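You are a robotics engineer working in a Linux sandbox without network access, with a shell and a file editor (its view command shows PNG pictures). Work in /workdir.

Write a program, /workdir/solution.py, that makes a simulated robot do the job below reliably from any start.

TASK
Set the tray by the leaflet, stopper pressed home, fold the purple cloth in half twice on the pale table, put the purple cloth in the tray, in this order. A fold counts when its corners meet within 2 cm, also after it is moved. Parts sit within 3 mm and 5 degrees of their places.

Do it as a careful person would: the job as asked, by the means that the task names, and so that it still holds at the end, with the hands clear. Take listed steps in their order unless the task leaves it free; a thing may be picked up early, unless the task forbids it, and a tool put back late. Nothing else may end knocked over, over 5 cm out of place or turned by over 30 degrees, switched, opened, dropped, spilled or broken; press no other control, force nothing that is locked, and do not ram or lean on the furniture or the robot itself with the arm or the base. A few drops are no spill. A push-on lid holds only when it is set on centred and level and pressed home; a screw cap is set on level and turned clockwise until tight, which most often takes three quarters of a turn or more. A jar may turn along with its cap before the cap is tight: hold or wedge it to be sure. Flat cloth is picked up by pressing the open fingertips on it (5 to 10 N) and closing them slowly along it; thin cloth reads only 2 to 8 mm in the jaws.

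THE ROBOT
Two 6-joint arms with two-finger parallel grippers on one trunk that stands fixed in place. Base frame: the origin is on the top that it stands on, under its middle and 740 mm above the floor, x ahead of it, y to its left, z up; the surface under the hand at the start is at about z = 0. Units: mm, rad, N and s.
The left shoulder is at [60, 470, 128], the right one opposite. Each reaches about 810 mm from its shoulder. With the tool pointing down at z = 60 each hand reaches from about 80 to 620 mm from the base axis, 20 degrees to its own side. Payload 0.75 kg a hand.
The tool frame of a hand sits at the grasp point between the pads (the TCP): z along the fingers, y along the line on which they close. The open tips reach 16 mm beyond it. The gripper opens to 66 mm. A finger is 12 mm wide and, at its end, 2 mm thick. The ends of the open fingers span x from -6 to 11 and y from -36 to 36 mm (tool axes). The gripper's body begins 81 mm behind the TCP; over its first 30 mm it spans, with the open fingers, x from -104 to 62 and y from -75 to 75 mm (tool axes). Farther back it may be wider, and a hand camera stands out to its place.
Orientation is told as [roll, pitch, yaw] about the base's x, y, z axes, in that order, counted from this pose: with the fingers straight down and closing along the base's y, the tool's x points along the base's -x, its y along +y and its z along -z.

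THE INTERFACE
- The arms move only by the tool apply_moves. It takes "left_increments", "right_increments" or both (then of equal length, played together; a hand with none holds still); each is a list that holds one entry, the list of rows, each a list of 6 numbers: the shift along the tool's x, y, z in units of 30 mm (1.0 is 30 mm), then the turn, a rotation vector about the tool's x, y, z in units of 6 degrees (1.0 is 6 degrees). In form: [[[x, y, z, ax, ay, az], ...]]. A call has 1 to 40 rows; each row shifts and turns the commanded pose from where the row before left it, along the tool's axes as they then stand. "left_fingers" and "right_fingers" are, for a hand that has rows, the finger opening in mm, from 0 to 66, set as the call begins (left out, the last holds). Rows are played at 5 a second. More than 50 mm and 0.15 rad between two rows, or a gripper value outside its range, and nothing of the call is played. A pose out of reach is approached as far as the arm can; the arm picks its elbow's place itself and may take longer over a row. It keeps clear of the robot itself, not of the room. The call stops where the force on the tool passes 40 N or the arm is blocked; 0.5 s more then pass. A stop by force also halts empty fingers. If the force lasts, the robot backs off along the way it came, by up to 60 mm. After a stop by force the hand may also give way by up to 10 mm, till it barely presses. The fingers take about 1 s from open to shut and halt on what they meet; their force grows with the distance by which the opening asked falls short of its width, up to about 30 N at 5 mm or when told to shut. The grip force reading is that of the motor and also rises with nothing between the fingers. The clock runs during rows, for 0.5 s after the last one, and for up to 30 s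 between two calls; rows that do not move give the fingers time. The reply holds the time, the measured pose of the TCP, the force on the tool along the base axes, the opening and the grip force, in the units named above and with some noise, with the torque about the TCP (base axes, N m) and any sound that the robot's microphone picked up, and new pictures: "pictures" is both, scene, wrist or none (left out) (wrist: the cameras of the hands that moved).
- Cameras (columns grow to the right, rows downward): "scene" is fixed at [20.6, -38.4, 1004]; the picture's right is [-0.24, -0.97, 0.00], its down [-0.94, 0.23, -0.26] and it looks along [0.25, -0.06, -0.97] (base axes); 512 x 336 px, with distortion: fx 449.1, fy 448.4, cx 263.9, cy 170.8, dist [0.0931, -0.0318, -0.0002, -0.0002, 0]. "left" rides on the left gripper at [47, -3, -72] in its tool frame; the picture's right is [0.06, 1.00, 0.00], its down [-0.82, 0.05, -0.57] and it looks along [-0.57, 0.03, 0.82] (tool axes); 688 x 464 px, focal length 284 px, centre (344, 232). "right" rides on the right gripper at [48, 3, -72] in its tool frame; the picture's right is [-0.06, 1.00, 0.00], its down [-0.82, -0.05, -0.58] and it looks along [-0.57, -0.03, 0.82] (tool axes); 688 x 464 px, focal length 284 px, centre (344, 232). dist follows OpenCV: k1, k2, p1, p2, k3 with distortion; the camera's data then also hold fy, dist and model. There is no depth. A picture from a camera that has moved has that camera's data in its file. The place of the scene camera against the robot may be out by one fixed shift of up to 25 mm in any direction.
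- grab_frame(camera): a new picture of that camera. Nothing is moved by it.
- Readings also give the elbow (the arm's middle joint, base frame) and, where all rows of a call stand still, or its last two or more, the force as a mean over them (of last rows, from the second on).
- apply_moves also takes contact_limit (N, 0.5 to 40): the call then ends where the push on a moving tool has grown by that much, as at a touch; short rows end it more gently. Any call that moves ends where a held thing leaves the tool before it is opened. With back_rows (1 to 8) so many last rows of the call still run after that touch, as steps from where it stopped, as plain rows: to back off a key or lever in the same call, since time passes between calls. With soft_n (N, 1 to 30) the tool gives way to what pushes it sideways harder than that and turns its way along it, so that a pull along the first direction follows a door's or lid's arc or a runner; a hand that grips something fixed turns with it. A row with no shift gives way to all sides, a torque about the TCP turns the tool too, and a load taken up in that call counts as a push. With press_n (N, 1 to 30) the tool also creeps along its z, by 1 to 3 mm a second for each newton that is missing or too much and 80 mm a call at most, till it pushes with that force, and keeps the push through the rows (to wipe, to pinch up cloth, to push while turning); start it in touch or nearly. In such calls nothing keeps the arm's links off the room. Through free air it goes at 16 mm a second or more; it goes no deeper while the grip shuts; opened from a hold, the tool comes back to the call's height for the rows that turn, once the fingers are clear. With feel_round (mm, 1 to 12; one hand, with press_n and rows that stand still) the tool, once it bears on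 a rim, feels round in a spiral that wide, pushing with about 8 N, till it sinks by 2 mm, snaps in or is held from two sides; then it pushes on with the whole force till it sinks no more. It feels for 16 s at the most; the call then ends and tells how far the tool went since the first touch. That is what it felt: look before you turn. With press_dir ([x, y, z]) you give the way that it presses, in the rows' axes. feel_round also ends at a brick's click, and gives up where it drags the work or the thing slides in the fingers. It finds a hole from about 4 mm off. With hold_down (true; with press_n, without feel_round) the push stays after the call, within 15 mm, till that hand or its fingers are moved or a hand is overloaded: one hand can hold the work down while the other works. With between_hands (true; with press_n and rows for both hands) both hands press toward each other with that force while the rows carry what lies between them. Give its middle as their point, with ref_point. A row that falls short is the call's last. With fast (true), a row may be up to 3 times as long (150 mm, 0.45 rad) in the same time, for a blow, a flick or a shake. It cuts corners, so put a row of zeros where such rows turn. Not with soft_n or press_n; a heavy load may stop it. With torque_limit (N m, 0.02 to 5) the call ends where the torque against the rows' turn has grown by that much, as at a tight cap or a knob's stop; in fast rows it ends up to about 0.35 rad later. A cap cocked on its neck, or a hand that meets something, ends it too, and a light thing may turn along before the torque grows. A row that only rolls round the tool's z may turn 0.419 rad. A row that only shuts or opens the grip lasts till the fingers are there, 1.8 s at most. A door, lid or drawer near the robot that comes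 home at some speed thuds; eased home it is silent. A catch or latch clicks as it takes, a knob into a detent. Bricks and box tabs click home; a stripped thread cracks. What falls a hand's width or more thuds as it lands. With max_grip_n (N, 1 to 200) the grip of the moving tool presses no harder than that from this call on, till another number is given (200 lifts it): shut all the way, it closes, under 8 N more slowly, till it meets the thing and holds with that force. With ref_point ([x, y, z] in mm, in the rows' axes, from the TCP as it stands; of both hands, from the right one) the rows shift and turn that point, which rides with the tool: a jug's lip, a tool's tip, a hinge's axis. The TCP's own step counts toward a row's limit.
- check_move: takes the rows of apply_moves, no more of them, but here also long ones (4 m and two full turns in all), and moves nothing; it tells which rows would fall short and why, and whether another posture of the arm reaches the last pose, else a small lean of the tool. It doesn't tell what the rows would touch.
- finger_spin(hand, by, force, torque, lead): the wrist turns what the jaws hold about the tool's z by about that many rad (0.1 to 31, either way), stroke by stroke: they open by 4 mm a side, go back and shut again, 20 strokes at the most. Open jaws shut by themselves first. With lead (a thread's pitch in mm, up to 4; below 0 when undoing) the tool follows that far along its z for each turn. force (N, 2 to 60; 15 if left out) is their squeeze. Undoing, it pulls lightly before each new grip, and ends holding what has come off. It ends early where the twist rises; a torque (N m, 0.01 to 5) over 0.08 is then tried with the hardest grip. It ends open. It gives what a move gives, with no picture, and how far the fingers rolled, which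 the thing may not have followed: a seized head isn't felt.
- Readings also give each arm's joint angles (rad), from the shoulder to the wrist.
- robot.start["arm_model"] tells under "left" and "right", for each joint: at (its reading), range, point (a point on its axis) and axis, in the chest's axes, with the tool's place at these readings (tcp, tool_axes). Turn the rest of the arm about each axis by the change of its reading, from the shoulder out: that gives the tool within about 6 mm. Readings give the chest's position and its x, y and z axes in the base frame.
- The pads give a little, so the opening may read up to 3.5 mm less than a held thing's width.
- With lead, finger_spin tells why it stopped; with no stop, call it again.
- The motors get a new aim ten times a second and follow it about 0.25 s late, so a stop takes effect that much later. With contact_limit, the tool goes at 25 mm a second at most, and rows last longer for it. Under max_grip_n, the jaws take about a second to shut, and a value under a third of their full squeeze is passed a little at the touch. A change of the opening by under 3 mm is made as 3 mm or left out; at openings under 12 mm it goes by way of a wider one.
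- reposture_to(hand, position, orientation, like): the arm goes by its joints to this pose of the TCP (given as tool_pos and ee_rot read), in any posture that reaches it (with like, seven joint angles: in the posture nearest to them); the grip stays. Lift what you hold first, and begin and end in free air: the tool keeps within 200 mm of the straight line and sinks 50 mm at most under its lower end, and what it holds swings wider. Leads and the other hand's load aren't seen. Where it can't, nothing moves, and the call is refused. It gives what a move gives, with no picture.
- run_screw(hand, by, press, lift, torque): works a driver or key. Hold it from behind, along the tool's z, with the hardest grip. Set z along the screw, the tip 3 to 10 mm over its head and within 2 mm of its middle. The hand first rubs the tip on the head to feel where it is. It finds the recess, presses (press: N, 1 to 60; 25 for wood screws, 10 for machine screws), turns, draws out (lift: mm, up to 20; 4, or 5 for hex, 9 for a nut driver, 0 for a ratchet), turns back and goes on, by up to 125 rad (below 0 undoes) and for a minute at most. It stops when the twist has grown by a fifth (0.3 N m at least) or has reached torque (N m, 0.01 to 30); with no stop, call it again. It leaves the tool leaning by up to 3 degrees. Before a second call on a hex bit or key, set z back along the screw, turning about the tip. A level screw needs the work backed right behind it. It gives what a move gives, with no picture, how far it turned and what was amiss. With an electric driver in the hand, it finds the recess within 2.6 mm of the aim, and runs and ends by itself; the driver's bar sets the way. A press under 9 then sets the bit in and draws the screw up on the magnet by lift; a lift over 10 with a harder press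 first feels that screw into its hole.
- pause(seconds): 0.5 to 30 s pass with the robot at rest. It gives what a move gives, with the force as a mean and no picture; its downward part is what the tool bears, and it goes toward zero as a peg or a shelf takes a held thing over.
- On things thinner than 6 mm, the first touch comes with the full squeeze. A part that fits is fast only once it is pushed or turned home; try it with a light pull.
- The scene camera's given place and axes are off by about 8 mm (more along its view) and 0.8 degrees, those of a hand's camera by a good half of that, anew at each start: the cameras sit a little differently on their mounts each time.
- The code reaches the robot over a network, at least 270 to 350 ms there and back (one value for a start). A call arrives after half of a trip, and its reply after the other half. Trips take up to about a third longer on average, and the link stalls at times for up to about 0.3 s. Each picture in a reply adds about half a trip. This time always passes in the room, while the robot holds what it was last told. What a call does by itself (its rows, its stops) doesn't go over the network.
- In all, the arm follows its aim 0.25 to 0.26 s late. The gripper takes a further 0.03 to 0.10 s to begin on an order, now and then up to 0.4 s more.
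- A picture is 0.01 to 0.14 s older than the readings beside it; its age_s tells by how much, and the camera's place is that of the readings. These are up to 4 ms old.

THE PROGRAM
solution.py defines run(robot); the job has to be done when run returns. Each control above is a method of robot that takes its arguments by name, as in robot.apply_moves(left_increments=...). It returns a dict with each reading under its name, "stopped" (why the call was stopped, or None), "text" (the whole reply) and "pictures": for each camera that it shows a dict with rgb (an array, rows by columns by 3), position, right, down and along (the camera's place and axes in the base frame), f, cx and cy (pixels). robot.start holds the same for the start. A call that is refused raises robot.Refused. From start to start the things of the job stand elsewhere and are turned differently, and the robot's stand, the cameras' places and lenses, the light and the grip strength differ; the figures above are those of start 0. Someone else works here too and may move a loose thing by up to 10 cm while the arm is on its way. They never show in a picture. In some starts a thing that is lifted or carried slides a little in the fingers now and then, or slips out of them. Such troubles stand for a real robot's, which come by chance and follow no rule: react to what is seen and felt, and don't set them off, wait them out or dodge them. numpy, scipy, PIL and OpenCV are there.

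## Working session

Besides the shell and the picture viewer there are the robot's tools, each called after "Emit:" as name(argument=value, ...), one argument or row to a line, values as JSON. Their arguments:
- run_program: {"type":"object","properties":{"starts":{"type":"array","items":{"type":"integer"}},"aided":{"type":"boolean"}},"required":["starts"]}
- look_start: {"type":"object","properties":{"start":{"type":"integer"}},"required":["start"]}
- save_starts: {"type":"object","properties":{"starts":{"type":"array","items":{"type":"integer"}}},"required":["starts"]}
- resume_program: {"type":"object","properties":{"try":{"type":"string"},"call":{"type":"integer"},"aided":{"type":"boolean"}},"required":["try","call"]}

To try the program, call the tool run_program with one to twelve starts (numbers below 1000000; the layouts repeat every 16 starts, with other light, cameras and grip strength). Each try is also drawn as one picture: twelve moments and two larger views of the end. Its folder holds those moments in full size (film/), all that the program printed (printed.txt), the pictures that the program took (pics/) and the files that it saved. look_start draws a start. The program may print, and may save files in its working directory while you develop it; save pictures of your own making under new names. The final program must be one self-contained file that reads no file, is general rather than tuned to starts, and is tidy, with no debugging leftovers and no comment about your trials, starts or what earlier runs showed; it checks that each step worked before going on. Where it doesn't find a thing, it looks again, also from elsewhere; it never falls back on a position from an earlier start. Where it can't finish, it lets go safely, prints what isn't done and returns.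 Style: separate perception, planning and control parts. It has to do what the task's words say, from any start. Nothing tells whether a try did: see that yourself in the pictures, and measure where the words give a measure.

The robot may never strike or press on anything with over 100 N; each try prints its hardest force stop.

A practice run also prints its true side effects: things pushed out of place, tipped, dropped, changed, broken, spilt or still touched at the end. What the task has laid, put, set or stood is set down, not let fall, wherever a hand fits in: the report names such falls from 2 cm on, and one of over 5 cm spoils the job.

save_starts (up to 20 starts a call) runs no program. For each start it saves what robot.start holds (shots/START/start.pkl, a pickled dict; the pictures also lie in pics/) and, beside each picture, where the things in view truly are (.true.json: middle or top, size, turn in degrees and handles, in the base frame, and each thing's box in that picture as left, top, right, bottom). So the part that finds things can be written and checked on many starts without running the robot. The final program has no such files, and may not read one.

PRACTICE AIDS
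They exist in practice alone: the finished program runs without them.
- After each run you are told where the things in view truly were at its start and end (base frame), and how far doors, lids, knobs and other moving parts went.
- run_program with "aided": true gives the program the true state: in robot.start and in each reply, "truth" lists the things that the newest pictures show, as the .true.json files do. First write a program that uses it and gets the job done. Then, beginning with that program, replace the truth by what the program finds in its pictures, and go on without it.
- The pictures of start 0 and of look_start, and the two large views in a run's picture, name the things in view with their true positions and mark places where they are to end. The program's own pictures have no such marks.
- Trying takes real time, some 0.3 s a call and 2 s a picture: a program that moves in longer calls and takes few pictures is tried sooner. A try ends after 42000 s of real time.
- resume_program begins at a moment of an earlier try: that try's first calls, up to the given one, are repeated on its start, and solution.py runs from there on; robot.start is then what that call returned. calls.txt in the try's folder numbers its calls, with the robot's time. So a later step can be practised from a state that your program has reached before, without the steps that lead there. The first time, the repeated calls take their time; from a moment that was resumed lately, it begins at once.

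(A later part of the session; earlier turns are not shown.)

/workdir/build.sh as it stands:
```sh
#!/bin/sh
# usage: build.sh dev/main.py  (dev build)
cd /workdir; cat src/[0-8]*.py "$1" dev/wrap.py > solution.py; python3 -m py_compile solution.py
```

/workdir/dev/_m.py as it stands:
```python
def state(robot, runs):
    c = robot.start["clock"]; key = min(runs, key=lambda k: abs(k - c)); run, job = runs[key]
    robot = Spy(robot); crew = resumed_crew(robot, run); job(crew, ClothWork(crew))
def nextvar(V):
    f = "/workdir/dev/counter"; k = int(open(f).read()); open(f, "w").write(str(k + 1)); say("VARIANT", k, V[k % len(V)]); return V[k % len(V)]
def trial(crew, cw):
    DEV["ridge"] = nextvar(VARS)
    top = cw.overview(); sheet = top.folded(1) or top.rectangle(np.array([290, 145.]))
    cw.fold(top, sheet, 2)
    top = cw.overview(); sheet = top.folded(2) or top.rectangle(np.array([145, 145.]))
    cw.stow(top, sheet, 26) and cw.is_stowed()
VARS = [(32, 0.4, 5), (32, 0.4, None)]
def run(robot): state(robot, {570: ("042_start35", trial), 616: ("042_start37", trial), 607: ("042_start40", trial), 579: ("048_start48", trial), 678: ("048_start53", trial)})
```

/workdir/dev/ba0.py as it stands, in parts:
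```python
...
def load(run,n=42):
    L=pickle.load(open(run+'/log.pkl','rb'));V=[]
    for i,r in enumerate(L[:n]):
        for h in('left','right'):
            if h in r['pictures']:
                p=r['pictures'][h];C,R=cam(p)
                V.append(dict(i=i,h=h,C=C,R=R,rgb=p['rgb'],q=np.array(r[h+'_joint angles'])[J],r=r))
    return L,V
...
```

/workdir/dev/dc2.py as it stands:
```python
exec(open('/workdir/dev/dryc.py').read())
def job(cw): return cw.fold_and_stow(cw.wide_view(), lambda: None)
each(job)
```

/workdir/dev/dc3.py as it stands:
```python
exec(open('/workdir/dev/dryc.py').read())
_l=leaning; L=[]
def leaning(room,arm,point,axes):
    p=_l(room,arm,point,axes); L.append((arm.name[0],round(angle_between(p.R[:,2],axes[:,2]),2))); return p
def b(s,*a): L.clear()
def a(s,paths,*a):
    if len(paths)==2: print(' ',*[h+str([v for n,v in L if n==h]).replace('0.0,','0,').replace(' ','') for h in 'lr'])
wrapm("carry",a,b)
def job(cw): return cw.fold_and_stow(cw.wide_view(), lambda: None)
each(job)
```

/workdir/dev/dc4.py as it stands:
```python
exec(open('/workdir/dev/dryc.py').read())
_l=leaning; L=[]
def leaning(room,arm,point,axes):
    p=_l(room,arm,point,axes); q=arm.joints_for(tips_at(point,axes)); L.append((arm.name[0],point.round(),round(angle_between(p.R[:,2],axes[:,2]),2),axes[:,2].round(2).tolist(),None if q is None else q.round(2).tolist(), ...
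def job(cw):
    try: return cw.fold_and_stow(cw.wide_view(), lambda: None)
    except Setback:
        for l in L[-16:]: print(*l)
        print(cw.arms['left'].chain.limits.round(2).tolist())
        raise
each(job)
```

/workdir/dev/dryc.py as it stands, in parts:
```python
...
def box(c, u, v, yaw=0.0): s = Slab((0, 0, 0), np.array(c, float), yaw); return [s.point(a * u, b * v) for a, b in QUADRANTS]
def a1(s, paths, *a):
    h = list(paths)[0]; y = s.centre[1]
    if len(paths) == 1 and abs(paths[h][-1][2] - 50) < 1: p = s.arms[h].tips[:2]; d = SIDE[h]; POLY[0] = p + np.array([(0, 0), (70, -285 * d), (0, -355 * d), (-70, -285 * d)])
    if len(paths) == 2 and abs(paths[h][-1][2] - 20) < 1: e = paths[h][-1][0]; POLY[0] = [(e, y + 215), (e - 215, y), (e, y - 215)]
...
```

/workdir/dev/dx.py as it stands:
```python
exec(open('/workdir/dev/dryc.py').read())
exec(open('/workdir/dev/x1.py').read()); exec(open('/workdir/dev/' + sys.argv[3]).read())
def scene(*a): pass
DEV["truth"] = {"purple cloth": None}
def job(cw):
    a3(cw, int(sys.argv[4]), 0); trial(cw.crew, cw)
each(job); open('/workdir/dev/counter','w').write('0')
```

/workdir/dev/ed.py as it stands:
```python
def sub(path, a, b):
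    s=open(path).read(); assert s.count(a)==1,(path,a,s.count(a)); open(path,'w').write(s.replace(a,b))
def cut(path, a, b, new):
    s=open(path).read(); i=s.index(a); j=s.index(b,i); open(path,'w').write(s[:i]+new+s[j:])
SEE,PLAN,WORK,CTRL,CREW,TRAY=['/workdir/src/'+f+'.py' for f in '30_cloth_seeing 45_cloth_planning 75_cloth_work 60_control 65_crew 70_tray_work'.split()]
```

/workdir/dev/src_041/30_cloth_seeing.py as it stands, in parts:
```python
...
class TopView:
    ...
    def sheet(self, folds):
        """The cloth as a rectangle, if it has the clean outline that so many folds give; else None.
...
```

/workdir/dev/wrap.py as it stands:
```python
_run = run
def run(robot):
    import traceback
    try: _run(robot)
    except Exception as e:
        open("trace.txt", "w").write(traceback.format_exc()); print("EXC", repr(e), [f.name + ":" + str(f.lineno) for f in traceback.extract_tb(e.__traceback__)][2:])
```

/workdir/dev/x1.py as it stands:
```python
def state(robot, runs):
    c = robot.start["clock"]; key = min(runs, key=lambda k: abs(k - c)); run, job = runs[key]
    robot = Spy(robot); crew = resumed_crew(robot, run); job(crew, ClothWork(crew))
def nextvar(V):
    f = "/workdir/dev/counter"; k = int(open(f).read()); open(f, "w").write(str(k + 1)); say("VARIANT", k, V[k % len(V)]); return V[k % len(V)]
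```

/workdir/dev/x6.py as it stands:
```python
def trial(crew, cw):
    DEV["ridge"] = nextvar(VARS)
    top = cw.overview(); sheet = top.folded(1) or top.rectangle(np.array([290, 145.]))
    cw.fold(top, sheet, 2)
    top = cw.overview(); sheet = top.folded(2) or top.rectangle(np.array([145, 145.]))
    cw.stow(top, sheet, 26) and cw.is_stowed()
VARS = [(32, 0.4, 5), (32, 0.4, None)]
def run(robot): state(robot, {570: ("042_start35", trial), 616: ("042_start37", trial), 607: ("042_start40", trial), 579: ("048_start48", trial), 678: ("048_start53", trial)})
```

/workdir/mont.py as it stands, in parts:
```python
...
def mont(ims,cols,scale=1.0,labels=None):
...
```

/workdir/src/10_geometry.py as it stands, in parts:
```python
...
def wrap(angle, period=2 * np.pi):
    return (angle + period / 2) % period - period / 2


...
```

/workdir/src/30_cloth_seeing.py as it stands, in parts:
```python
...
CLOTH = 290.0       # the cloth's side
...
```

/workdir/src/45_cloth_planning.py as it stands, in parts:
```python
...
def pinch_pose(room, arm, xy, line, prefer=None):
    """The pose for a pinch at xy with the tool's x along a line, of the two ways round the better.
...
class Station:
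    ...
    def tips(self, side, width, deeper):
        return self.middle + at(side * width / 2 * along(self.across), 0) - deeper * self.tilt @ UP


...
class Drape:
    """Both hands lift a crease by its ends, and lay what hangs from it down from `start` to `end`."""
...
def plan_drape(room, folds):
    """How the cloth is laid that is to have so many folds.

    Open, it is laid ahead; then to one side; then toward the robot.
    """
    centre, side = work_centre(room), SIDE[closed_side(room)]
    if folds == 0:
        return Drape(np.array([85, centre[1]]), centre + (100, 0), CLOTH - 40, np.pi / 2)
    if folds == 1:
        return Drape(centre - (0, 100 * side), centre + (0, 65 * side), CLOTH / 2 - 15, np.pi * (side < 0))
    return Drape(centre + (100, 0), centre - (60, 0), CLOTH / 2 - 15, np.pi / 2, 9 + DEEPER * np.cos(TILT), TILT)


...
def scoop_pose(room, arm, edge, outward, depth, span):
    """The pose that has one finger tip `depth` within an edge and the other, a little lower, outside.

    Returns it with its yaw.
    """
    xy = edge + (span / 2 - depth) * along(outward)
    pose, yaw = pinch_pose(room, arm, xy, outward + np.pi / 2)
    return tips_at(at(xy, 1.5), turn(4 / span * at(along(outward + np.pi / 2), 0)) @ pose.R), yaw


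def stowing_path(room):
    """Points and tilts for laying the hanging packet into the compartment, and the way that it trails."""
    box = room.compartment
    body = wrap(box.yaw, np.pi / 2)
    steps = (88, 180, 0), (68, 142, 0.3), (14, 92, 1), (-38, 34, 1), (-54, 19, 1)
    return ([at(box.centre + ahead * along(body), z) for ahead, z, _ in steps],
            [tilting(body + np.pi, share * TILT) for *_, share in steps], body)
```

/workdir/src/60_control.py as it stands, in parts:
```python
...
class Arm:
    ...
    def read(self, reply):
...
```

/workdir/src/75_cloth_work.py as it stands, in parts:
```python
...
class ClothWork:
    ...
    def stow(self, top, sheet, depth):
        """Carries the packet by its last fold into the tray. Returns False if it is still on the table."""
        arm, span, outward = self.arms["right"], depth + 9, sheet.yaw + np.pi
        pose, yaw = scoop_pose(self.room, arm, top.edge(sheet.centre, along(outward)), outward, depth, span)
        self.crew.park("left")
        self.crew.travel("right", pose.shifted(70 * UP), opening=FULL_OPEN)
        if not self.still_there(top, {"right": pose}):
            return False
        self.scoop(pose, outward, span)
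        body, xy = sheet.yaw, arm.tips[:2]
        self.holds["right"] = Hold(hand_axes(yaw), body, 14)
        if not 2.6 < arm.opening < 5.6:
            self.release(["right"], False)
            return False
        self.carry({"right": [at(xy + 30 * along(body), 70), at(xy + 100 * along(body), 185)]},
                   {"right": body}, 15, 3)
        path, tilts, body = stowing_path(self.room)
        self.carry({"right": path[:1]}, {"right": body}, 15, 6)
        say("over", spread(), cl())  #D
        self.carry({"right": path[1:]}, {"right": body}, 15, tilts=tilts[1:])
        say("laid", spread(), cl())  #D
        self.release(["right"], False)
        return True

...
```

```bash
cd /workdir && python3 - <<'EOF'
exec(open('dev/ed.py').read())
sub(PLAN,"return Drape(centre + (100, 0), centre - (60, 0), CLOTH / 2 - 15","return Drape(centre - (150, 0), centre + (10, 0), CLOTH / 2 - 15")
sub(PLAN,"Open, it is laid ahead; then to one side; then toward the robot.","Open, it is laid ahead; then to one side; then ahead again.")
sub(WORK,"depth + 9, sheet.yaw + np.pi","depth + 9, sheet.yaw")
sub(WORK,"body, xy = sheet.yaw, arm.tips[:2]","body, xy = outward + np.pi, arm.tips[:2]")
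EOF
python3 dev/dc2.py "range(16)" q 2>&1 | cut -c1-260
```

```text
0 EXC TypeError("a1() got an unexpected keyword argument 'tilts'") ['fold_and_stow:2586', 'stow:2560']
1 EXC TypeError("a1() got an unexpected keyword argument 'tilts'") ['fold_and_stow:2586', 'stow:2560']
2 EXC TypeError("a1() got an unexpected keyword argument 'tilts'") ['fold_and_stow:2586', 'stow:2560']
3 EXC TypeError("a1() got an unexpected keyword argument 'tilts'") ['fold_and_stow:2586', 'stow:2560']
4 EXC TypeError("a1() got an unexpected keyword argument 'tilts'") ['fold_and_stow:2586', 'stow:2560']
5 EXC TypeError("a1() got an unexpected keyword argument 'tilts'") ['fold_and_stow:2586', 'stow:2560']
6 EXC TypeError("a1() got an unexpected keyword argument 'tilts'") ['fold_and_stow:2586', 'stow:2560']
7 EXC TypeError("a1() got an unexpected keyword argument 'tilts'") ['fold_and_stow:2586', 'stow:2560']
8 EXC TypeError("a1() got an unexpected keyword argument 'tilts'") ['fold_and_stow:2586', 'stow:2560']
9 EXC TypeError("a1() got an unexpected keyword argument 'tilts'") ['fold_and_stow:2586', 'stow:2560']
10 EXC TypeError("a1() got an unexpected keyword argument 'tilts'") ['fold_and_stow:2586', 'stow:2560']
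11 EXC TypeError("a1() got an unexpected keyword argument 'tilts'") ['fold_and_stow:2586', 'stow:2560']
12 EXC TypeError("a1() got an unexpected keyword argument 'tilts'") ['fold_and_stow:2586', 'stow:2560']
13 EXC TypeError("a1() got an unexpected keyword argument 'tilts'") ['fold_and_stow:2586', 'stow:2560']
14 EXC TypeError("a1() got an unexpected keyword argument 'tilts'") ['fold_and_stow:2586', 'stow:2560']
15 EXC TypeError("a1() got an unexpected keyword argument 'tilts'") ['fold_and_stow:2586', 'stow:2560']
```

```bash
cd /workdir && sed -i 's/def a1(s, paths, \*a):/def a1(s, paths, *a, **k):/' dev/dryc.py && sed -i 's/def b(s,\*a):/def b(s,*a,**k):/; s/def a(s,paths,\*a):/def a(s,paths,*a,**k):/' dev/dc3.py && python3 dev/dc2.py "range(16)" q 2>&1 | cut -c1-200
```

```text
0 ok None [275. -35.] 1645 [20, 6] [['fold', 'drape', 'carry', ('left', 'pole', array([141.,  65., 138.]))], ['stow', 'release', 'fingers', ('right', 'tray', array([ 269., -317.,   19.]))]]
1 EXC Setback('the right hand cannot reach [ 255. -345.   69.]') ['fold_and_stow:2586', 'stow:2562', 'release:2356', 'draw_back:2347', 'move:1707', 'commands_for:1598']
2 EXC Setback('the right hand cannot reach [ 206. -325.   78.]') ['fold_and_stow:2586', 'stow:2562', 'release:2356', 'draw_back:2347', 'move:1707', 'commands_for:1598']
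3 EXC Setback('the right hand cannot reach [ 239. -332.   79.]') ['fold_and_stow:2586', 'stow:2562', 'release:2356', 'draw_back:2347', 'move:1707', 'commands_for:1598']
4 ok None [275. -50.] 1580 [22, 14] []
5 ok None [275. -55.] 1653 [23, 6] [['stow', 'release', 'fingers', ('right', 'tray', array([ 320., -349.,   19.]))]]
6 ok None [275.   5.] 1647 [22, 6] [['stow', 'release', 'fingers', ('right', 'tray', array([ 238., -291.,   19.]))]]
7 EXC Setback('the right hand cannot reach [ 188. -334.   42.]') ['fold_and_stow:2586', 'stow:2562', 'release:2356', 'draw_back:2347', 'move:1707', 'commands_for:1598']
8 ok None [275.   0.] 1645 [22, 6] [['stow', 'release', 'fingers', ('right', 'tray', array([ 286., -324.,   19.]))]]
9 EXC Setback('the right hand cannot reach [ 198. -304.   84.]') ['fold_and_stow:2586', 'stow:2562', 'release:2356', 'draw_back:2347', 'move:1707', 'commands_for:1598']
10 EXC Setback('the right hand cannot reach [ 257. -358.   56.]') ['fold_and_stow:2586', 'stow:2562', 'release:2356', 'draw_back:2347', 'move:1707', 'commands_for:1598']
11 ok None [275.  10.] 1647 [22, 5] [['stow', 'release', 'fingers', ('right', 'tray', array([ 280., -287.,   19.]))]]
12 ok None [275. -60.] 1576 [23, 15] []
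13 EXC Setback('the right hand cannot reach [ 248. -352.   62.]') ['fold_and_stow:2586', 'stow:2562', 'release:2356', 'draw_back:2347', 'move:1707', 'commands_for:1598']
14 ok None [270.6 -10. ] 1638 [23, 6] [['stow', 'release', 'fingers', ('right', 'tray', array([ 259., -307.,   19.]))]]
15 EXC Setback('the right hand cannot reach [ 219. -337.   52.]') ['fold_and_stow:2586', 'stow:2562', 'release:2356', 'draw_back:2347', 'move:1707', 'commands_for:1598']
```

```bash
cd /workdir && python3 - <<'EOF'
exec(open('dev/ed.py').read())
sub(PLAN,"body = wrap(box.yaw, np.pi / 2)\n    steps","body = box.yaw\n    steps")
EOF
python3 dev/dc2.py "range(16)" q 2>&1 | cut -c1-200; sed -i 's/    except Setback:/    finally:/; /^        raise/d; /limits/d; s/L\[-16:\]/L[-9:-4]/' dev/dc4.py; python3 dev/dc4.py "[3,7,12]" q
```

```text
0 ok None [275. -35.] 1586 [20, 6] [['fold', 'drape', 'carry', ('left', 'pole', array([141.,  65., 138.]))], ['stow', 'release', 'fingers', ('right', 'tray', array([ 327., -266.,   19.]))]]
1 ok None [275.  -5.] 1650 [22, 5] [['stow', 'release', 'fingers', ('right', 'tray', array([ 343., -274.,   19.]))]]
2 ok None [275.  -5.] 1588 [22, 5] [['stow', 'release', 'fingers', ('right', 'tray', array([ 308., -262.,   18.]))]]
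3 ok None [275. -10.] 1581 [23, 5] [['stow', 'release', 'fingers', ('right', 'tray', array([ 342., -269.,   19.]))]]
4 ok None [275. -50.] 1647 [22, 6] [['stow', 'release', 'fingers', ('right', 'tray', array([ 278., -302.,   19.]))]]
5 ok None [275. -55.] 1591 [23, 6] [['stow', 'release', 'fingers', ('right', 'tray', array([ 389., -316.,   19.]))]]
6 ok None [275.   5.] 1587 [22, 5] [['stow', 'release', 'fingers', ('right', 'tray', array([ 296., -240.,   19.]))]]
7 ok None [275.  20.] 1644 [22, 5] [['stow', 'release', 'fingers', ('right', 'tray', array([ 261., -241.,   19.]))]]
8 ok None [275.   0.] 1588 [22, 6] [['stow', 'release', 'fingers', ('right', 'tray', array([ 348., -280.,   19.]))]]
9 ok None [275.  20.] 1593 [22, 6] [['stow', 'release', 'fingers', ('right', 'tray', array([ 298., -232.,   19.]))]]
10 ok None [275. -10.] 1637 [22, 6] [['stow', 'release', 'fingers', ('right', 'tray', array([ 325., -274.,   19.]))]]
11 ok None [275.  10.] 1587 [22, 5] [['stow', 'release', 'fingers', ('right', 'tray', array([ 342., -241.,   18.]))]]
12 ok None [275. -60.] 1652 [23, 5] [['stow', 'release', 'fingers', ('right', 'tray', array([ 320., -314.,   19.]))]]
13 ok None [275.   0.] 1650 [22, 6] [['stow', 'release', 'fingers', ('right', 'tray', array([ 333., -287.,   19.]))]]
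14 ok None [270.6 -10. ] 1580 [23, 6] [['stow', 'release', 'fingers', ('right', 'tray', array([ 314., -254.,   19.]))]]
15 ok None [275. -10.] 1639 [22, 6] [['stow', 'release', 'fingers', ('right', 'tray', array([ 291., -265.,   19.]))]]
r [ 349. -411.  180.] 0.25 [0.0, 0.0, -1.0] [0.2, -0.21, 1.91, 0.0, 1.44, -2.99] 0.06 146
r [ 348. -391.  142.] 0.0 [0.01, -0.21, -0.98] [0.41, -0.13, 1.97, -0.2, 1.38, -2.74] 0.26 146
r [ 345. -337.   92.] 0.0 [0.03, -0.64, -0.76] [0.78, 0.23, 1.86, -0.5, 1.56, -2.28] 0.53 96
r [ 343. -285.   34.] 0.0 [0.03, -0.64, -0.76] [0.87, 0.43, 1.76, -0.46, 1.5, -2.16] 0.69 62
r [ 342. -269.   19.] 0.0 [0.03, -0.64, -0.76] [0.9, 0.49, 1.72, -0.44, 1.5, -2.13] 0.7 51
3 ok None [275. -10.] 1580 [23, 5] [['stow', 'release', 'fingers', ('right', 'tray', array([ 342., -269.,   19.]))]]
r [ 295. -379.  180.] 0.45 [0.0, 0.0, -1.0] [0.37, -0.36, 2.04, 0.0, 1.46, -3.01] 0.04 146
r [ 291. -359.  142.] 0.0 [0.05, -0.2, -0.98] [0.62, -0.27, 2.11, -0.2, 1.38, -2.72] 0.19 146
r [ 278. -307.   92.] 0.0 [0.16, -0.63, -0.76] [1.02, 0.12, 2.02, -0.48, 1.54, -2.21] 0.5 96
r [ 265. -256.   34.] 0.0 [0.16, -0.63, -0.76] [1.12, 0.34, 1.93, -0.43, 1.46, -2.09] 0.7 62
r [ 261. -241.   19.] 0.0 [0.16, -0.63, -0.76] [1.15, 0.4, 1.88, -0.41, 1.45, -2.06] 0.75 51
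7 ok None [275.  20.] 1644 [22, 5] [['stow', 'release', 'fingers', ('right', 'tray', array([ 261., -241.,   19.]))]]
r [ 364. -449.  180.] 0.0 [0.0, 0.0, -1.0] [0.07, -0.18, 1.88, 0.0, 1.44, 2.89] 0.16 146
r [ 358. -430.  142.] 0.3 [0.06, -0.2, -0.98] [0.28, -0.18, 2.03, -0.22, 1.3, -3.11] -0.06 146
r [ 341. -379.   92.] 0.0 [0.2, -0.61, -0.76] [0.76, 0.05, 2.11, -0.64, 1.37, -2.44] 0.41 96
r [ 325. -329.   34.] 0.0 [0.2, -0.61, -0.76] [0.89, 0.25, 2.08, -0.59, 1.3, -2.26] 0.57 62
r [ 320. -314.   19.] 0.0 [0.2, -0.61, -0.76] [0.93, 0.31, 2.05, -0.58, 1.29, -2.22] 0.63 51
12 ok None [275. -60.] 1651 [23, 5] [['stow', 'release', 'fingers', ('right', 'tray', array([ 320., -314.,   19.]))]]
```

```bash
cd /workdir && python3 - <<'EOF'
exec(open('dev/ed.py').read())
sub(PLAN,"pose, yaw = pinch_pose(room, arm, xy, outward + np.pi / 2)","pose, yaw = pinch_pose(room, arm, xy, outward + np.pi / 2, -np.pi / 2)")
EOF
python3 dev/dc2.py "range(16)" q 2>&1 | cut -c1-60; sed -i 's/L\[-9:-4\]/L[-11:-4]/' dev/dc4.py; python3 dev/dc4.py "[7,12]" q; cat dev/x1.py dev/x6.py > dev/_m.py; ./build.sh dev/_m.py; python3 dev/dx.py "[3,4]" q x6.py 1 | cut -c1-100; cat dev/counter
```

```text
0 ok None [275. -35.] 1585 [20, 5] [['fold', 'drape', 'carry
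1 ok None [275.  -5.] 1587 [22, 5] [['stow', 'release', 'fin
2 ok None [275.  -5.] 1586 [22, 5] [['stow', 'release', 'fin
3 ok None [275. -10.] 1581 [23, 6] [['stow', 'release', 'fin
4 ok None [275. -50.] 1582 [22, 6] [['stow', 'release', 'fin
5 ok None [275. -55.] 1590 [23, 6] [['stow', 'release', 'fin
6 ok None [275.   5.] 1585 [22, 5] [['stow', 'release', 'fin
7 ok None [275.  20.] 1582 [22, 6] [['stow', 'release', 'fin
8 ok None [275.   0.] 1586 [22, 6] [['stow', 'release', 'fin
9 ok None [275.  20.] 1589 [22, 5] [['stow', 'release', 'fin
10 ok None [275. -10.] 1580 [22, 6] [['stow', 'release', 'fi
11 ok None [275.  10.] 1586 [22, 5] [['stow', 'release', 'fi
12 ok None [275. -60.] 1596 [23, 6] [['stow', 'release', 'fi
13 ok None [275.   0.] 1584 [22, 6] [['stow', 'release', 'fi
14 ok None [270.6 -10. ] 1578 [23, 5] [['stow', 'release', '
15 ok None [275. -10.] 1574 [22, 5] [['stow', 'release', 'fi
r [267.  19.  70.] 0.0 [0.0, 0.0, -1.0] [1.17, 0.66, 1.05, 0.0, 1.43, 2.77] 0.28 146
r [197.  21. 185.] 0.0 [0.0, 0.0, -1.0] [1.3, 0.57, 0.83, 0.0, 1.75, 2.9] 0.15 93
r [ 295. -379.  180.] 0.0 [0.0, 0.0, -1.0] [0.37, -0.34, 2.02, 0.0, 1.45, 0.12] 0.18 146
r [ 291. -359.  142.] 0.0 [0.05, -0.2, -0.98] [0.61, -0.25, 2.1, -0.2, 1.38, 0.41] 0.2 146
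r [ 278. -307.   92.] 0.0 [0.16, -0.63, -0.76] [1.01, 0.13, 2.0, -0.48, 1.54, 0.92] 0.51 96
r [ 265. -256.   34.] 0.0 [0.16, -0.63, -0.76] [1.11, 0.35, 1.91, -0.43, 1.46, 1.04] 0.71 62
r [ 261. -241.   19.] 0.0 [0.16, -0.63, -0.76] [1.13, 0.41, 1.87, -0.42, 1.45, 1.07] 0.75 51
7 ok None [275.  20.] 1582 [21, 5] [['fold', 'drape', 'carry', ('right', 'pole', array([141., -80., 138.]))], ['stow', 'release', 'fingers', ('right', 'tray', array([ 261., -241.,   19.]))]]
r [267. -62.  70.] 0.0 [0.0, 0.0, -1.0] [1.1, 0.4, 1.5, 0.0, 1.24, 2.74] 0.31 146
r [197. -57. 185.] 0.0 [0.0, 0.0, -1.0] [1.25, 0.25, 1.33, 0.0, 1.56, 2.89] 0.16 99
r [ 364. -449.  180.] 0.0 [0.0, 0.0, -1.0] [0.07, -0.16, 1.86, 0.0, 1.44, -0.24] 0.24 146
r [ 358. -430.  142.] 0.0 [0.06, -0.2, -0.98] [0.28, -0.16, 2.01, -0.22, 1.3, 0.03] 0.24 146
r [ 341. -379.   92.] 0.0 [0.2, -0.61, -0.76] [0.75, 0.07, 2.09, -0.64, 1.37, 0.69] 0.42 96
r [ 325. -329.   34.] 0.0 [0.2, -0.61, -0.76] [0.88, 0.26, 2.06, -0.6, 1.3, 0.87] 0.58 62
r [ 320. -314.   19.] 0.0 [0.2, -0.61, -0.76] [0.92, 0.32, 2.03, -0.58, 1.29, 0.92] 0.63 51
12 ok None [275. -60.] 1597 [22, 6] [['stow', 'release', 'fingers', ('right', 'tray', array([ 321., -314.,   19.]))]]
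3 ok None [275. -10.] 613 [48, 6] [['trial', 'stow', 'release', 'fingers', ('right', 'tray', array([
4 ok None [275. -50.] 627 [48, 6] [['trial', 'stow', 'release', 'fingers', ('right', 'tray', array([
0
```

Emit:
resume_program(
  try="042_start35",
  call=233,
  aided=true,
)

```text
start 35: the program ran to its end; ended at 682 s after 43 calls; force stops 0; side effects: none; picture: runs/049_start35/film.png
truly, at the start (base frame, mm): compress tray middle [347.0, -368.0, 11.0], turned -87.0 degrees; teal flask middle [365.0, 183.0, 44.0], turned 147.0 degrees; dipping bowl middle [443.0, 32.0, 21.0], turned 80.0 degrees; cork stopper middle [338.0, 238.0, 21.0], turned -93.0 degrees; purple cloth middle [350.0, 4.0, 19.0], its own corners [[378.0, 50.0, 1.0], [365.0, -74.0, 1.0], [311.0, 62.0, 22.0], [327.0, 128.0, 2.0]], 23% lying open; pale table top [335.0, -60.0, 0.0], turned -90.0 degrees; tray top [344.0, -323.0, 8.0], turned -87.0 degrees; small board middle [328.0, 239.0, 10.0], turned -93.0 degrees; leaflet middle [616.0, -51.0, 133.0], turned -92.0 degrees; yellow t-shirt middle [323.0, 445.0, 35.0], its own corners (two of the hem, then the upper outer ends) [[262.0, 443.0, 2.0], [320.0, 448.0, 1.0], [357.0, 352.0, 1.0], [280.0, 516.0, 1.0]], the middle of its top edge [407.0, 431.0, 2.0], 19% lying open
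truly, at the end (base frame, mm): compress tray middle [347.0, -368.0, 11.0], turned -87.0 degrees; teal flask middle [406.0, -466.0, 44.0], turned 42.0 degrees; dipping bowl middle [309.0, -472.0, 29.0], turned 66.0 degrees; cork stopper middle [406.0, -466.0, 81.0], turned 164.0 degrees; purple cloth middle [249.0, -15.0, 3.0], its own corners [[185.0, -92.0, 2.0], [186.0, -89.0, 3.0], [190.0, -87.0, 1.0], [186.0, -91.0, 1.0]], 25% lying open; pale table top [335.0, -60.0, 0.0], turned -90.0 degrees; tray top [344.0, -323.0, 8.0], turned -87.0 degrees; yellow t-shirt middle [323.0, 445.0, 35.0], its own corners (two of the hem, then the upper outer ends) [[262.0, 443.0, 2.0], [320.0, 448.0, 1.0], [357.0, 352.0, 1.0], [280.0, 516.0, 1.0]], the middle of its top edge [407.0, 431.0, 2.0], 19% lying open; small board middle [327.0, 240.0, 10.0], turned -93.0 degrees; leaflet middle [616.0, -51.0, 133.0], turned -92.0 degrees
```

```bash
cd /workdir && cut -c1-190 runs/049_start35/log.txt; ls runs/049_start35 | grep '^d0' | tr '\n' ' '; cat mont.py
```

```text
None t=570 VARIANT 0 (32 0.4 5)
2 t=575 overview cloth (123 -32 1) (124 -30 2) (414 -41 2) (414 -43 1) open 0.49 top 13
2 t=575 sheet 1 [271 28.2] [4.0 -2.0] -2.71 0.858 [-1.4 1.2 4.3 4.6] [3.6 2.4 4.1 2.5] TRUE pairs 2 2 max 291
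5 t=593 changed 0
10 t=606 pinch (left) 50 (([-0.4 -1.4 2.1] 7.3)) 8.1 (4) (4)
12 t=608 tent 4 cloth (136 -15 1) (138 -12 2) (406 -23 2) (408 -27 1) open 0.44 top 55
17 t=620 two 3.2 cloth (168 -36 1) (170 -34 2) (370 -43 2) (370 -47 1) open 0.36 top 55
18 t=626 holding ((left 4 8) (right 3.2 6.9))
18 t=626 hung 2 [125 46 161] cloth (125 -90 47) (123 -83 47) (142 -86 48) (138 -90 47) open 0.08 top 185
20 t=632 holding ((left 3.6 7.7) (right 3.2 6.6))
20 t=632 laid 2 [302 46 24.9] cloth (190 -93 2) (192 -90 3) (195 -87 1) (192 -92 1) open 0.23 top 38
25 t=647 overview cloth (189 -93 2) (190 -90 3) (194 -88 1) (190 -92 1) open 0.26 top 12
25 t=647 sheet 2 [252 -15.0] [5.0 2.0] 5 0.924 [3.9 5.3 4.0 2.5] [2.1 2.7 3.4 2.9] TRUE pairs 2 3 max 7
28 t=661 changed 16
34 t=670 step 29.6 3.62 3.2 [10.0 12.4 1.8]
35 t=671 step 24.8 2.13 2.92 [8.6 11.5 1.8]
36 t=672 step 18.8 -1.65 2.84 [8.4 11.4 0.4]
37 t=673 step 13.6 -1.01 2.96 [7.0 12.4 0.5]
41 t=678 scooped 2.4 TRUE pairs 2 3 max 7 cloth (185 -92 2) (186 -89 3) (190 -87 1) (186 -91 1) open 0.24 top 25
d001_over_left.png d002_over_right.png d003_over_left.png d004_over_right.png d005_Tover.png d006_Tends.png d007_hover_left.png d008_hover_right.png d009_tent_right.png d010_two_right.png d011_hung_scene.png d012_over_left.png d013_over_right.png d014_over_left.png d015_over_right.png d016_Tover.png d017_hover_right.png d018_scoop_right.png import sys,cv2,numpy as np
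def mont(ims,cols,scale=1.0,labels=None):
    ims=[cv2.resize(i,None,fx=scale,fy=scale,interpolation=cv2.INTER_CUBIC if scale>1 else cv2.INTER_AREA) if scale!=1 else i.copy() for i in ims]
    h=max(i.shape[0] for i in ims);w=max(i.shape[1] for i in ims)
    rows=(len(ims)+cols-1)//cols
    out=np.zeros((rows*h,cols*w,3),np.uint8)
    for k,i in enumerate(ims):
        if labels: cv2.putText(i,str(labels[k]),(5,20),0,0.6,(0,255,0),2)
        out[(k//cols)*h:(k//cols)*h+i.shape[0],(k%cols)*w:(k%cols)*w+i.shape[1]]=i
    return out
if __name__=='__main__':
    out,cols,scale=sys.argv[1],int(sys.argv[2]),float(sys.argv[3])
    fs=sys.argv[4:]
    cv2.imwrite(out,mont([cv2.imread(f) for f in fs],cols,scale,[f.split('/')[-1][:-4] for f in fs]))
```

```bash
cd /workdir && grep -hE "step|scooped|over TRUE|laid TRUE" runs/042_start44/log.txt runs/048_start*/log.txt | cut -c1-110; python3 - <<'EOF'
import cv2,glob,pickle,numpy as np
from mont import mont
fs=['runs/049_start35/d010_two_right.png','runs/049_start35/d018_scoop_right.png']+glob.glob('runs/042_start44/d*scoop*')
cv2.imwrite('v/a.png',mont([cv2.imread(f)[100:400,180:520] for f in fs],3,1.2))
L=pickle.load(open('runs/049_start35/views.pkl','rb'))
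EOF
tail -14 runs/049_start35/calls.txt | cut -c1-200
```

```text
240 t=603 step 29.9 3.25 2.12 [10.1 8.4 10.8]
241 t=604 step 25.2 -0.98 2.35 [10.8 11.0 -0.1]
242 t=605 step 19.4 -0.371 1.68 [1.9 0.2 8.8]
243 t=607 step 12.8 -1.18 2.31 [10.3 10.6 0.9]
247 t=612 scooped 2.9 TRUE pairs 4 5 max 10 cloth (271 12 1) (281 13 1) (274 20 1) (271 16 1) open 0.23 top 31
249 t=623 over TRUE pairs 5 8 max 24 cloth (238 -320 48) (251 -323 52) (227 -324 52) (230 -322 49) open 0.08 t
250 t=628 laid TRUE pairs 2 4 max 12 cloth (267 -311 9) (275 -315 9) (268 -305 9) (267 -307 9) open 0.24 top 3
263 664.1 s apply_moves
264 665.4 s apply_moves
265 666.6 s apply_moves
266 668.3 s apply_moves
267 669.5 s apply_moves
268 670.7 s apply_moves
269 672.0 s apply_moves
270 673.2 s apply_moves
271 675.0 s apply_moves
272 676.3 s apply_moves
273 678.3 s apply_moves
274 678.6 s grab_frame
275 680.3 s apply_moves
276 682.1 s apply_moves
```

View /workdir/v/a.png

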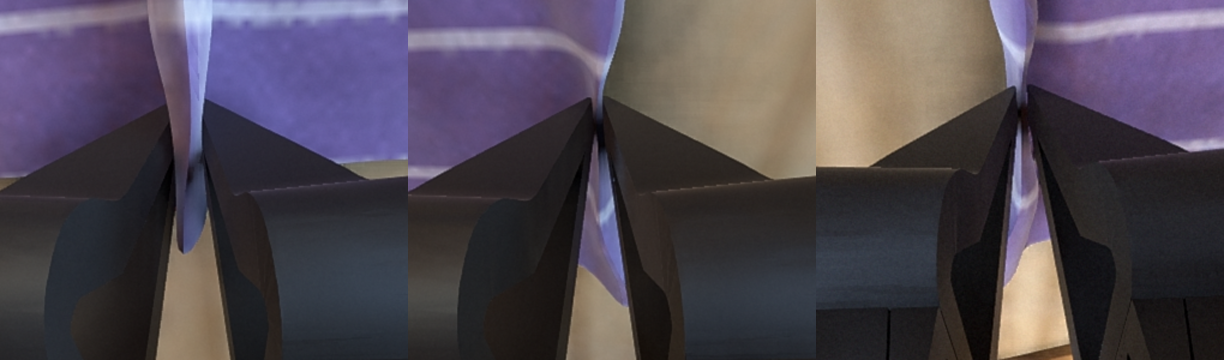

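```bash
cd /workdir; sed -i 's/if not 2.6 < arm.opening < 5.6:/if not 1.9 < arm.opening < 5.6:/' src/75_cloth_work.py && echo 0 > dev/counter && ./build.sh dev/_m.py
```

```text
(no output)
```

Emit:
resume_program(
  try="042_start35",
  call=233,
  aided=true,
)

```text
start 35: the program ran to its end; ended at 713 s after 50 calls; force stops 0; side effects: none; picture: runs/050_start35/film.png
truly, at the start (base frame, mm): compress tray middle [347.0, -368.0, 11.0], turned -87.0 degrees; teal flask middle [365.0, 183.0, 44.0], turned 147.0 degrees; dipping bowl middle [443.0, 32.0, 21.0], turned 80.0 degrees; cork stopper middle [338.0, 238.0, 21.0], turned -93.0 degrees; purple cloth middle [350.0, 4.0, 19.0], its own corners [[378.0, 50.0, 1.0], [365.0, -74.0, 1.0], [311.0, 62.0, 22.0], [327.0, 128.0, 2.0]], 23% lying open; pale table top [335.0, -60.0, 0.0], turned -90.0 degrees; tray top [344.0, -323.0, 8.0], turned -87.0 degrees; small board middle [328.0, 239.0, 10.0], turned -93.0 degrees; leaflet middle [616.0, -51.0, 133.0], turned -92.0 degrees; yellow t-shirt middle [323.0, 445.0, 35.0], its own corners (two of the hem, then the upper outer ends) [[262.0, 443.0, 2.0], [320.0, 448.0, 1.0], [357.0, 352.0, 1.0], [280.0, 516.0, 1.0]], the middle of its top edge [407.0, 431.0, 2.0], 19% lying open
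truly, at the end (base frame, mm): compress tray middle [347.0, -368.0, 11.0], turned -87.0 degrees; teal flask middle [406.0, -466.0, 44.0], turned 42.0 degrees; dipping bowl middle [309.0, -472.0, 29.0], turned 66.0 degrees; cork stopper middle [406.0, -466.0, 81.0], turned 164.0 degrees; purple cloth middle [347.0, -320.0, 18.0], its own corners [[417.0, -399.0, 9.0], [387.0, -394.0, 12.0], [438.0, -334.0, 9.0], [420.0, -386.0, 9.0]], 24% lying open; pale table top [335.0, -60.0, 0.0], turned -90.0 degrees; tray top [344.0, -323.0, 8.0], turned -87.0 degrees; yellow t-shirt middle [323.0, 445.0, 35.0], its own corners (two of the hem, then the upper outer ends) [[262.0, 443.0, 2.0], [320.0, 448.0, 1.0], [357.0, 352.0, 1.0], [280.0, 516.0, 1.0]], the middle of its top edge [407.0, 431.0, 2.0], 19% lying open; small board middle [327.0, 240.0, 10.0], turned -93.0 degrees; leaflet middle [616.0, -51.0, 133.0], turned -92.0 degrees
```

```bash
cd /workdir && grep -vE "step|changed|holding" runs/050_start35/log.txt | cut -c1-170 | tail -14
```

```text
2 t=575 overview cloth (123 -32 1) (124 -30 2) (414 -41 2) (414 -43 1) open 0.49 top 13
2 t=575 sheet 1 [270 28.2] [4.0 -2.0] -2.71 0.853 [-1.5 1.2 4.3 4.6] [3.6 3.1 3.6 2.0] TRUE pairs 2 2 max 291
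10 t=606 pinch (left) 50 (([1.0 -1.1 2.2] 9.2)) 8.1 (4) (3.6)
12 t=608 tent 3.6 cloth (133 -15 1) (135 -13 2) (406 -22 2) (407 -26 1) open 0.44 top 57
17 t=620 two 3.6 cloth (168 -35 1) (174 -35 2) (370 -45 2) (371 -46 1) open 0.36 top 55
18 t=626 hung 2 [125 46 161] cloth (122 -84 36) (110 -86 48) (142 -85 41) (146 -82 32) open 0.08 top 177
20 t=632 laid 2 [302 47 24.9] cloth (184 -88 2) (195 -89 4) (199 -90 1) (180 -85 1) open 0.24 top 36
25 t=647 overview cloth (182 -88 2) (191 -89 3) (197 -90 1) (178 -84 1) open 0.26 top 25
25 t=647 sheet 2 [249 -17.3] [6.0 2.5] 2.85 0.896 [4.7 10.2 5.8 5.6] [1.8 1.9 3.5 2.5] TRUE pairs 6 6 max 20
41 t=679 scooped 2.8 TRUE pairs 4 11 max 24 cloth (174 -84 2) (194 -81 5) (188 -89 1) (170 -83 1) open 0.24 top 47
43 t=691 over TRUE pairs 15 20 max 55 cloth (417 -432 44) (384 -435 53) (433 -412 61) (430 -417 47) open 0.09 top 198
44 t=696 laid TRUE pairs 13 30 max 79 cloth (417 -398 9) (387 -394 12) (437 -333 9) (419 -385 9) open 0.23 top 55
50 t=713 tray cloth (417 -399 9) (387 -394 12) (438 -334 9) (420 -386 9) open 0.24 top 47
50 t=713 sheet 2 [346 -324] [-7.0 14.5] 2.42 0.589 [7.3 8.4 10.8 2.8] [7.9 4.5 3.6 16.5] TRUE pairs 13 31 max 79
```

```bash
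cd /workdir && grep -E "VARIANT|step|holding" runs/050_start35/log.txt | cut -c1-170 ; python3 - <<'EOF'
import cv2,glob,pickle,numpy as np
from mont import mont
g=lambda r,p:cv2.imread(sorted(glob.glob(f'runs/{r}_start35/d*{p}*'))[-1])
ims=[]
for r in ('049','050'):
    ims+=[cv2.resize(g(r,'tent')[0:400,100:580],(360,300)),cv2.resize(g(r,'two')[0:400,100:580],(360,300)),cv2.resize(g(r,'hover_right')[0:400,100:580],(360,300)),cv2.resize(g(r,'scoop')[0:400,100:580],(360,300))]
cv2.imwrite('v/a.png',mont(ims,4,1))
EOF
```

```text
None t=570 VARIANT 0 (32 0.4 5)
18 t=626 holding ((left 3.6 5.8) (right 3.6 3.4))
20 t=632 holding ((left 3.6 5.6) (right 2.8 29.5))
34 t=669 step 30 3.5 2.97 [6.2 5.3 11.4]
35 t=671 step 24.4 1.3 2.68 [9.3 11.0 1.6]
36 t=672 step 17.6 -1.35 3.09 [7.0 10.7 0.7]
37 t=674 step 13.6 -0.326 2.57 [6.4 5.8 11.8]
42 t=683 holding ((right 2.8 6.4))
43 t=691 holding ((right 2.8 6.3))
44 t=696 holding ((right 2.8 6.3))
```

View /workdir/v/a.png

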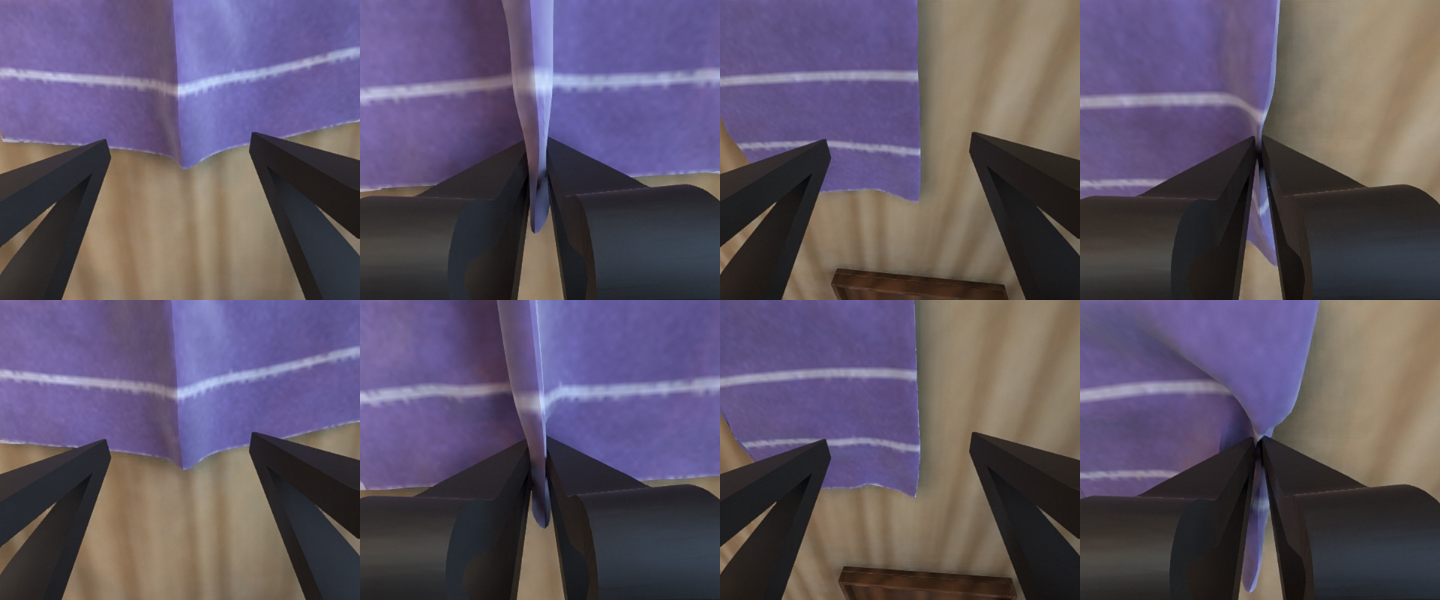

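```bash
cd /workdir && cat dev/lib.py | head -60; cat dev/f3.py
```

```text
import glob, pickle, sys
exec("".join(open(f).read() for f in sorted(glob.glob('/workdir/src/[0-8]*.py'))))
def load_views(run):
    out = []
    for d in pickle.load(open(f'/workdir/runs/{run}/views.pkl', 'rb')):
        v = View(d['hand'], cv2.imread(f"/workdir/runs/{run}/{d['name']}.png")[:, :, ::-1].copy(), d['f'], d['centre'], Pose(*d['camera']), Pose(*d['tool']), d['q'], d['opening'])
        v.name, v.truth, v.clock = d['name'], d['truth'], d['clock']; out.append(v)
    return out
def circle3(c, r, z, n=40): return np.array([[c[0] + r * np.cos(a), c[1] + r * np.sin(a), z] for a in np.linspace(0, 6.283, n)])
def rect3(t, z, key='centre'):
    a = np.radians(t['yaw']); u, w = along(a) * t['size'][0] / 2, along(a + np.pi / 2) * t['size'][1] / 2; c = np.array(t[key][:2])
    return np.array([at(c + i * u + j * w, z) for i, j in ((1, 1), (1, -1), (-1, -1), (-1, 1), (1, 1))])
def draw(v, curves, S=2, gamma=0.8, colour=(0, 255, 0)):
    im = (255 * (cv2.resize(v.rgb[:, :, ::-1], None, fx=S, fy=S, interpolation=cv2.INTER_CUBIC) / 255.) ** gamma).astype(np.uint8)
    for c in curves:
        p = (v.project(c) + .5) * S - .5
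        if len(p) == 1: cv2.circle(im, tuple(np.round(p[0]).astype(int)), 2, colour, -1)
        else: cv2.polylines(im, [np.round(p * 16).astype(np.int32)], False, colour, 1, cv2.LINE_AA, 4)
    return im
def recal(run):
    """views of a run, with poses from a fresh calibration on its survey"""
    st = pickle.load(open("/workdir/shots/0/start.pkl", "rb")); arms = {h: Arm(h, st) for h in HANDS}; vs = load_views(run); f = f"/workdir/runs/{run}/recal.pkl"
    if not os.path.exists(f):
        sv = [v for v in vs if "survey" in v.name]
        cal = Calibration(sv, {h: a.chain for h, a in arms.items()}, {h: [v.tool.inverse() @ v.camera for v in sv if v.hand == h][0] for h in HANDS}); cal.solve()
        pickle.dump(({h: (cal.result(h)[0], cal.result(h)[1].p, cal.result(h)[1].R) for h in HANDS}, cal.points), open(f, "wb"))
    c, pts = pickle.load(open(f, "rb"))
    for v in vs: v.tool = arms[v.hand].chain.forward(v.q + c[v.hand][0]); v.camera = v.tool @ Pose(*c[v.hand][1:])
    return vs, pts
def crop(v, P, half=45, S=5, curves=(), gamma=0.8):
    im = np.pad(draw(v, curves, S, gamma), ((half * S,) * 2, (half * S,) * 2, (0, 0))); c = np.clip(v.project(P), 0, (687, 463)).astype(int) * S
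    return im[c[1]:c[1] + 2 * half * S, c[0]:c[0] + 2 * half * S]
def sheet(ims, cols, name="v/a.png"):
    ims = list(ims) + [0 * ims[0]] * (-len(ims) % cols); cv2.imwrite("/workdir/" + name, np.vstack([np.hstack(ims[i:i + cols]) for i in range(0, len(ims), cols)]))
class Mock:
    """kinematic stand-in: follows rows exactly, shows the start pictures"""
    class Refused(Exception): pass
    def __init__(s, k=0):
        s.start = pickle.load(open(f"/workdir/shots/{k}/start.pkl", "rb")); s.arms = {h: Arm(h, s.start) for h in HANDS}; s.state = dict(s.start, text="", stopped=None)
        s.cmd = {h: a.chain.forward(a.command) for h, a in s.arms.items()}; s.rows = 0
    def apply_moves(s, **kw):
        for h, a in s.arms.items():
            for r in kw.get(h + "_increments", [[]])[0]:
                r = np.array(r); assert np.linalg.norm(r[:3]) * 30 <= 50 and np.linalg.norm(r[3:]) * np.radians(6) <= .15
                s.cmd[h] = s.cmd[h] @ Pose(r[:3] * 30, turn(r[3:] * np.radians(6))); s.rows += 1
                q = a.chain.inverse(s.cmd[h]); sag, fr = a.lag(q); a.q = np.clip(a.q, q - sag - fr, q - sag + fr)
            p = a.chain.forward(a.q); s.state[h + "_tool_pos"] = p.p; s.state[h + "_ee_rot"] = Rotation.from_matrix(p.R @ TOOL_DOWN).as_euler("xyz")
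            s.state[h + "_joint angles"] = np.insert(a.q, 2, 0); s.state[h + "_opening"] = max(2.0, kw.get(h + "_fingers", s.state[h + "_opening"]))
        return dict(s.state)
    def grab_frame(s, camera): return dict(s.state)
    def pause(s, seconds): return dict(s.state)
exec(open('/workdir/dev/lib.py').read())
ims=[]
for run in sys.argv[1:]:
    vs=[v for v in load_views(run) if '_over' in v.name][-4:]
    c=at(TopView(vs).spots.mean(0),3); print(vs[-1].truth['purple cloth']['top_z'])
    ims+=[crop(v,c,100,2,[np.array([p]) for p in v.truth['purple cloth']['own_corners']]) for v in vs]
sheet(ims,4)
```

```bash
cd /workdir && python3 dev/f3.py 049_start35 050_start35; grep -n "grip\|Grip\|slid" runs/050_start35/printed.txt | head; ls runs/050_start35 runs/050_start35/film | grep -v '^d0' | tr '\n' ' '
```

```text
12.0
25.0
runs/050_start35: calls.txt film film.png log.txt pics printed.txt solution.py views.pkl  runs/050_start35/film: 00_568s.png 01_568s.png 02_598s.png 03_598s.png 04_626s.png 05_626s.png 06_660s.png 07_660s.png 08_696s.png 09_696s.png 10_713s.png 11_713s.png 
```

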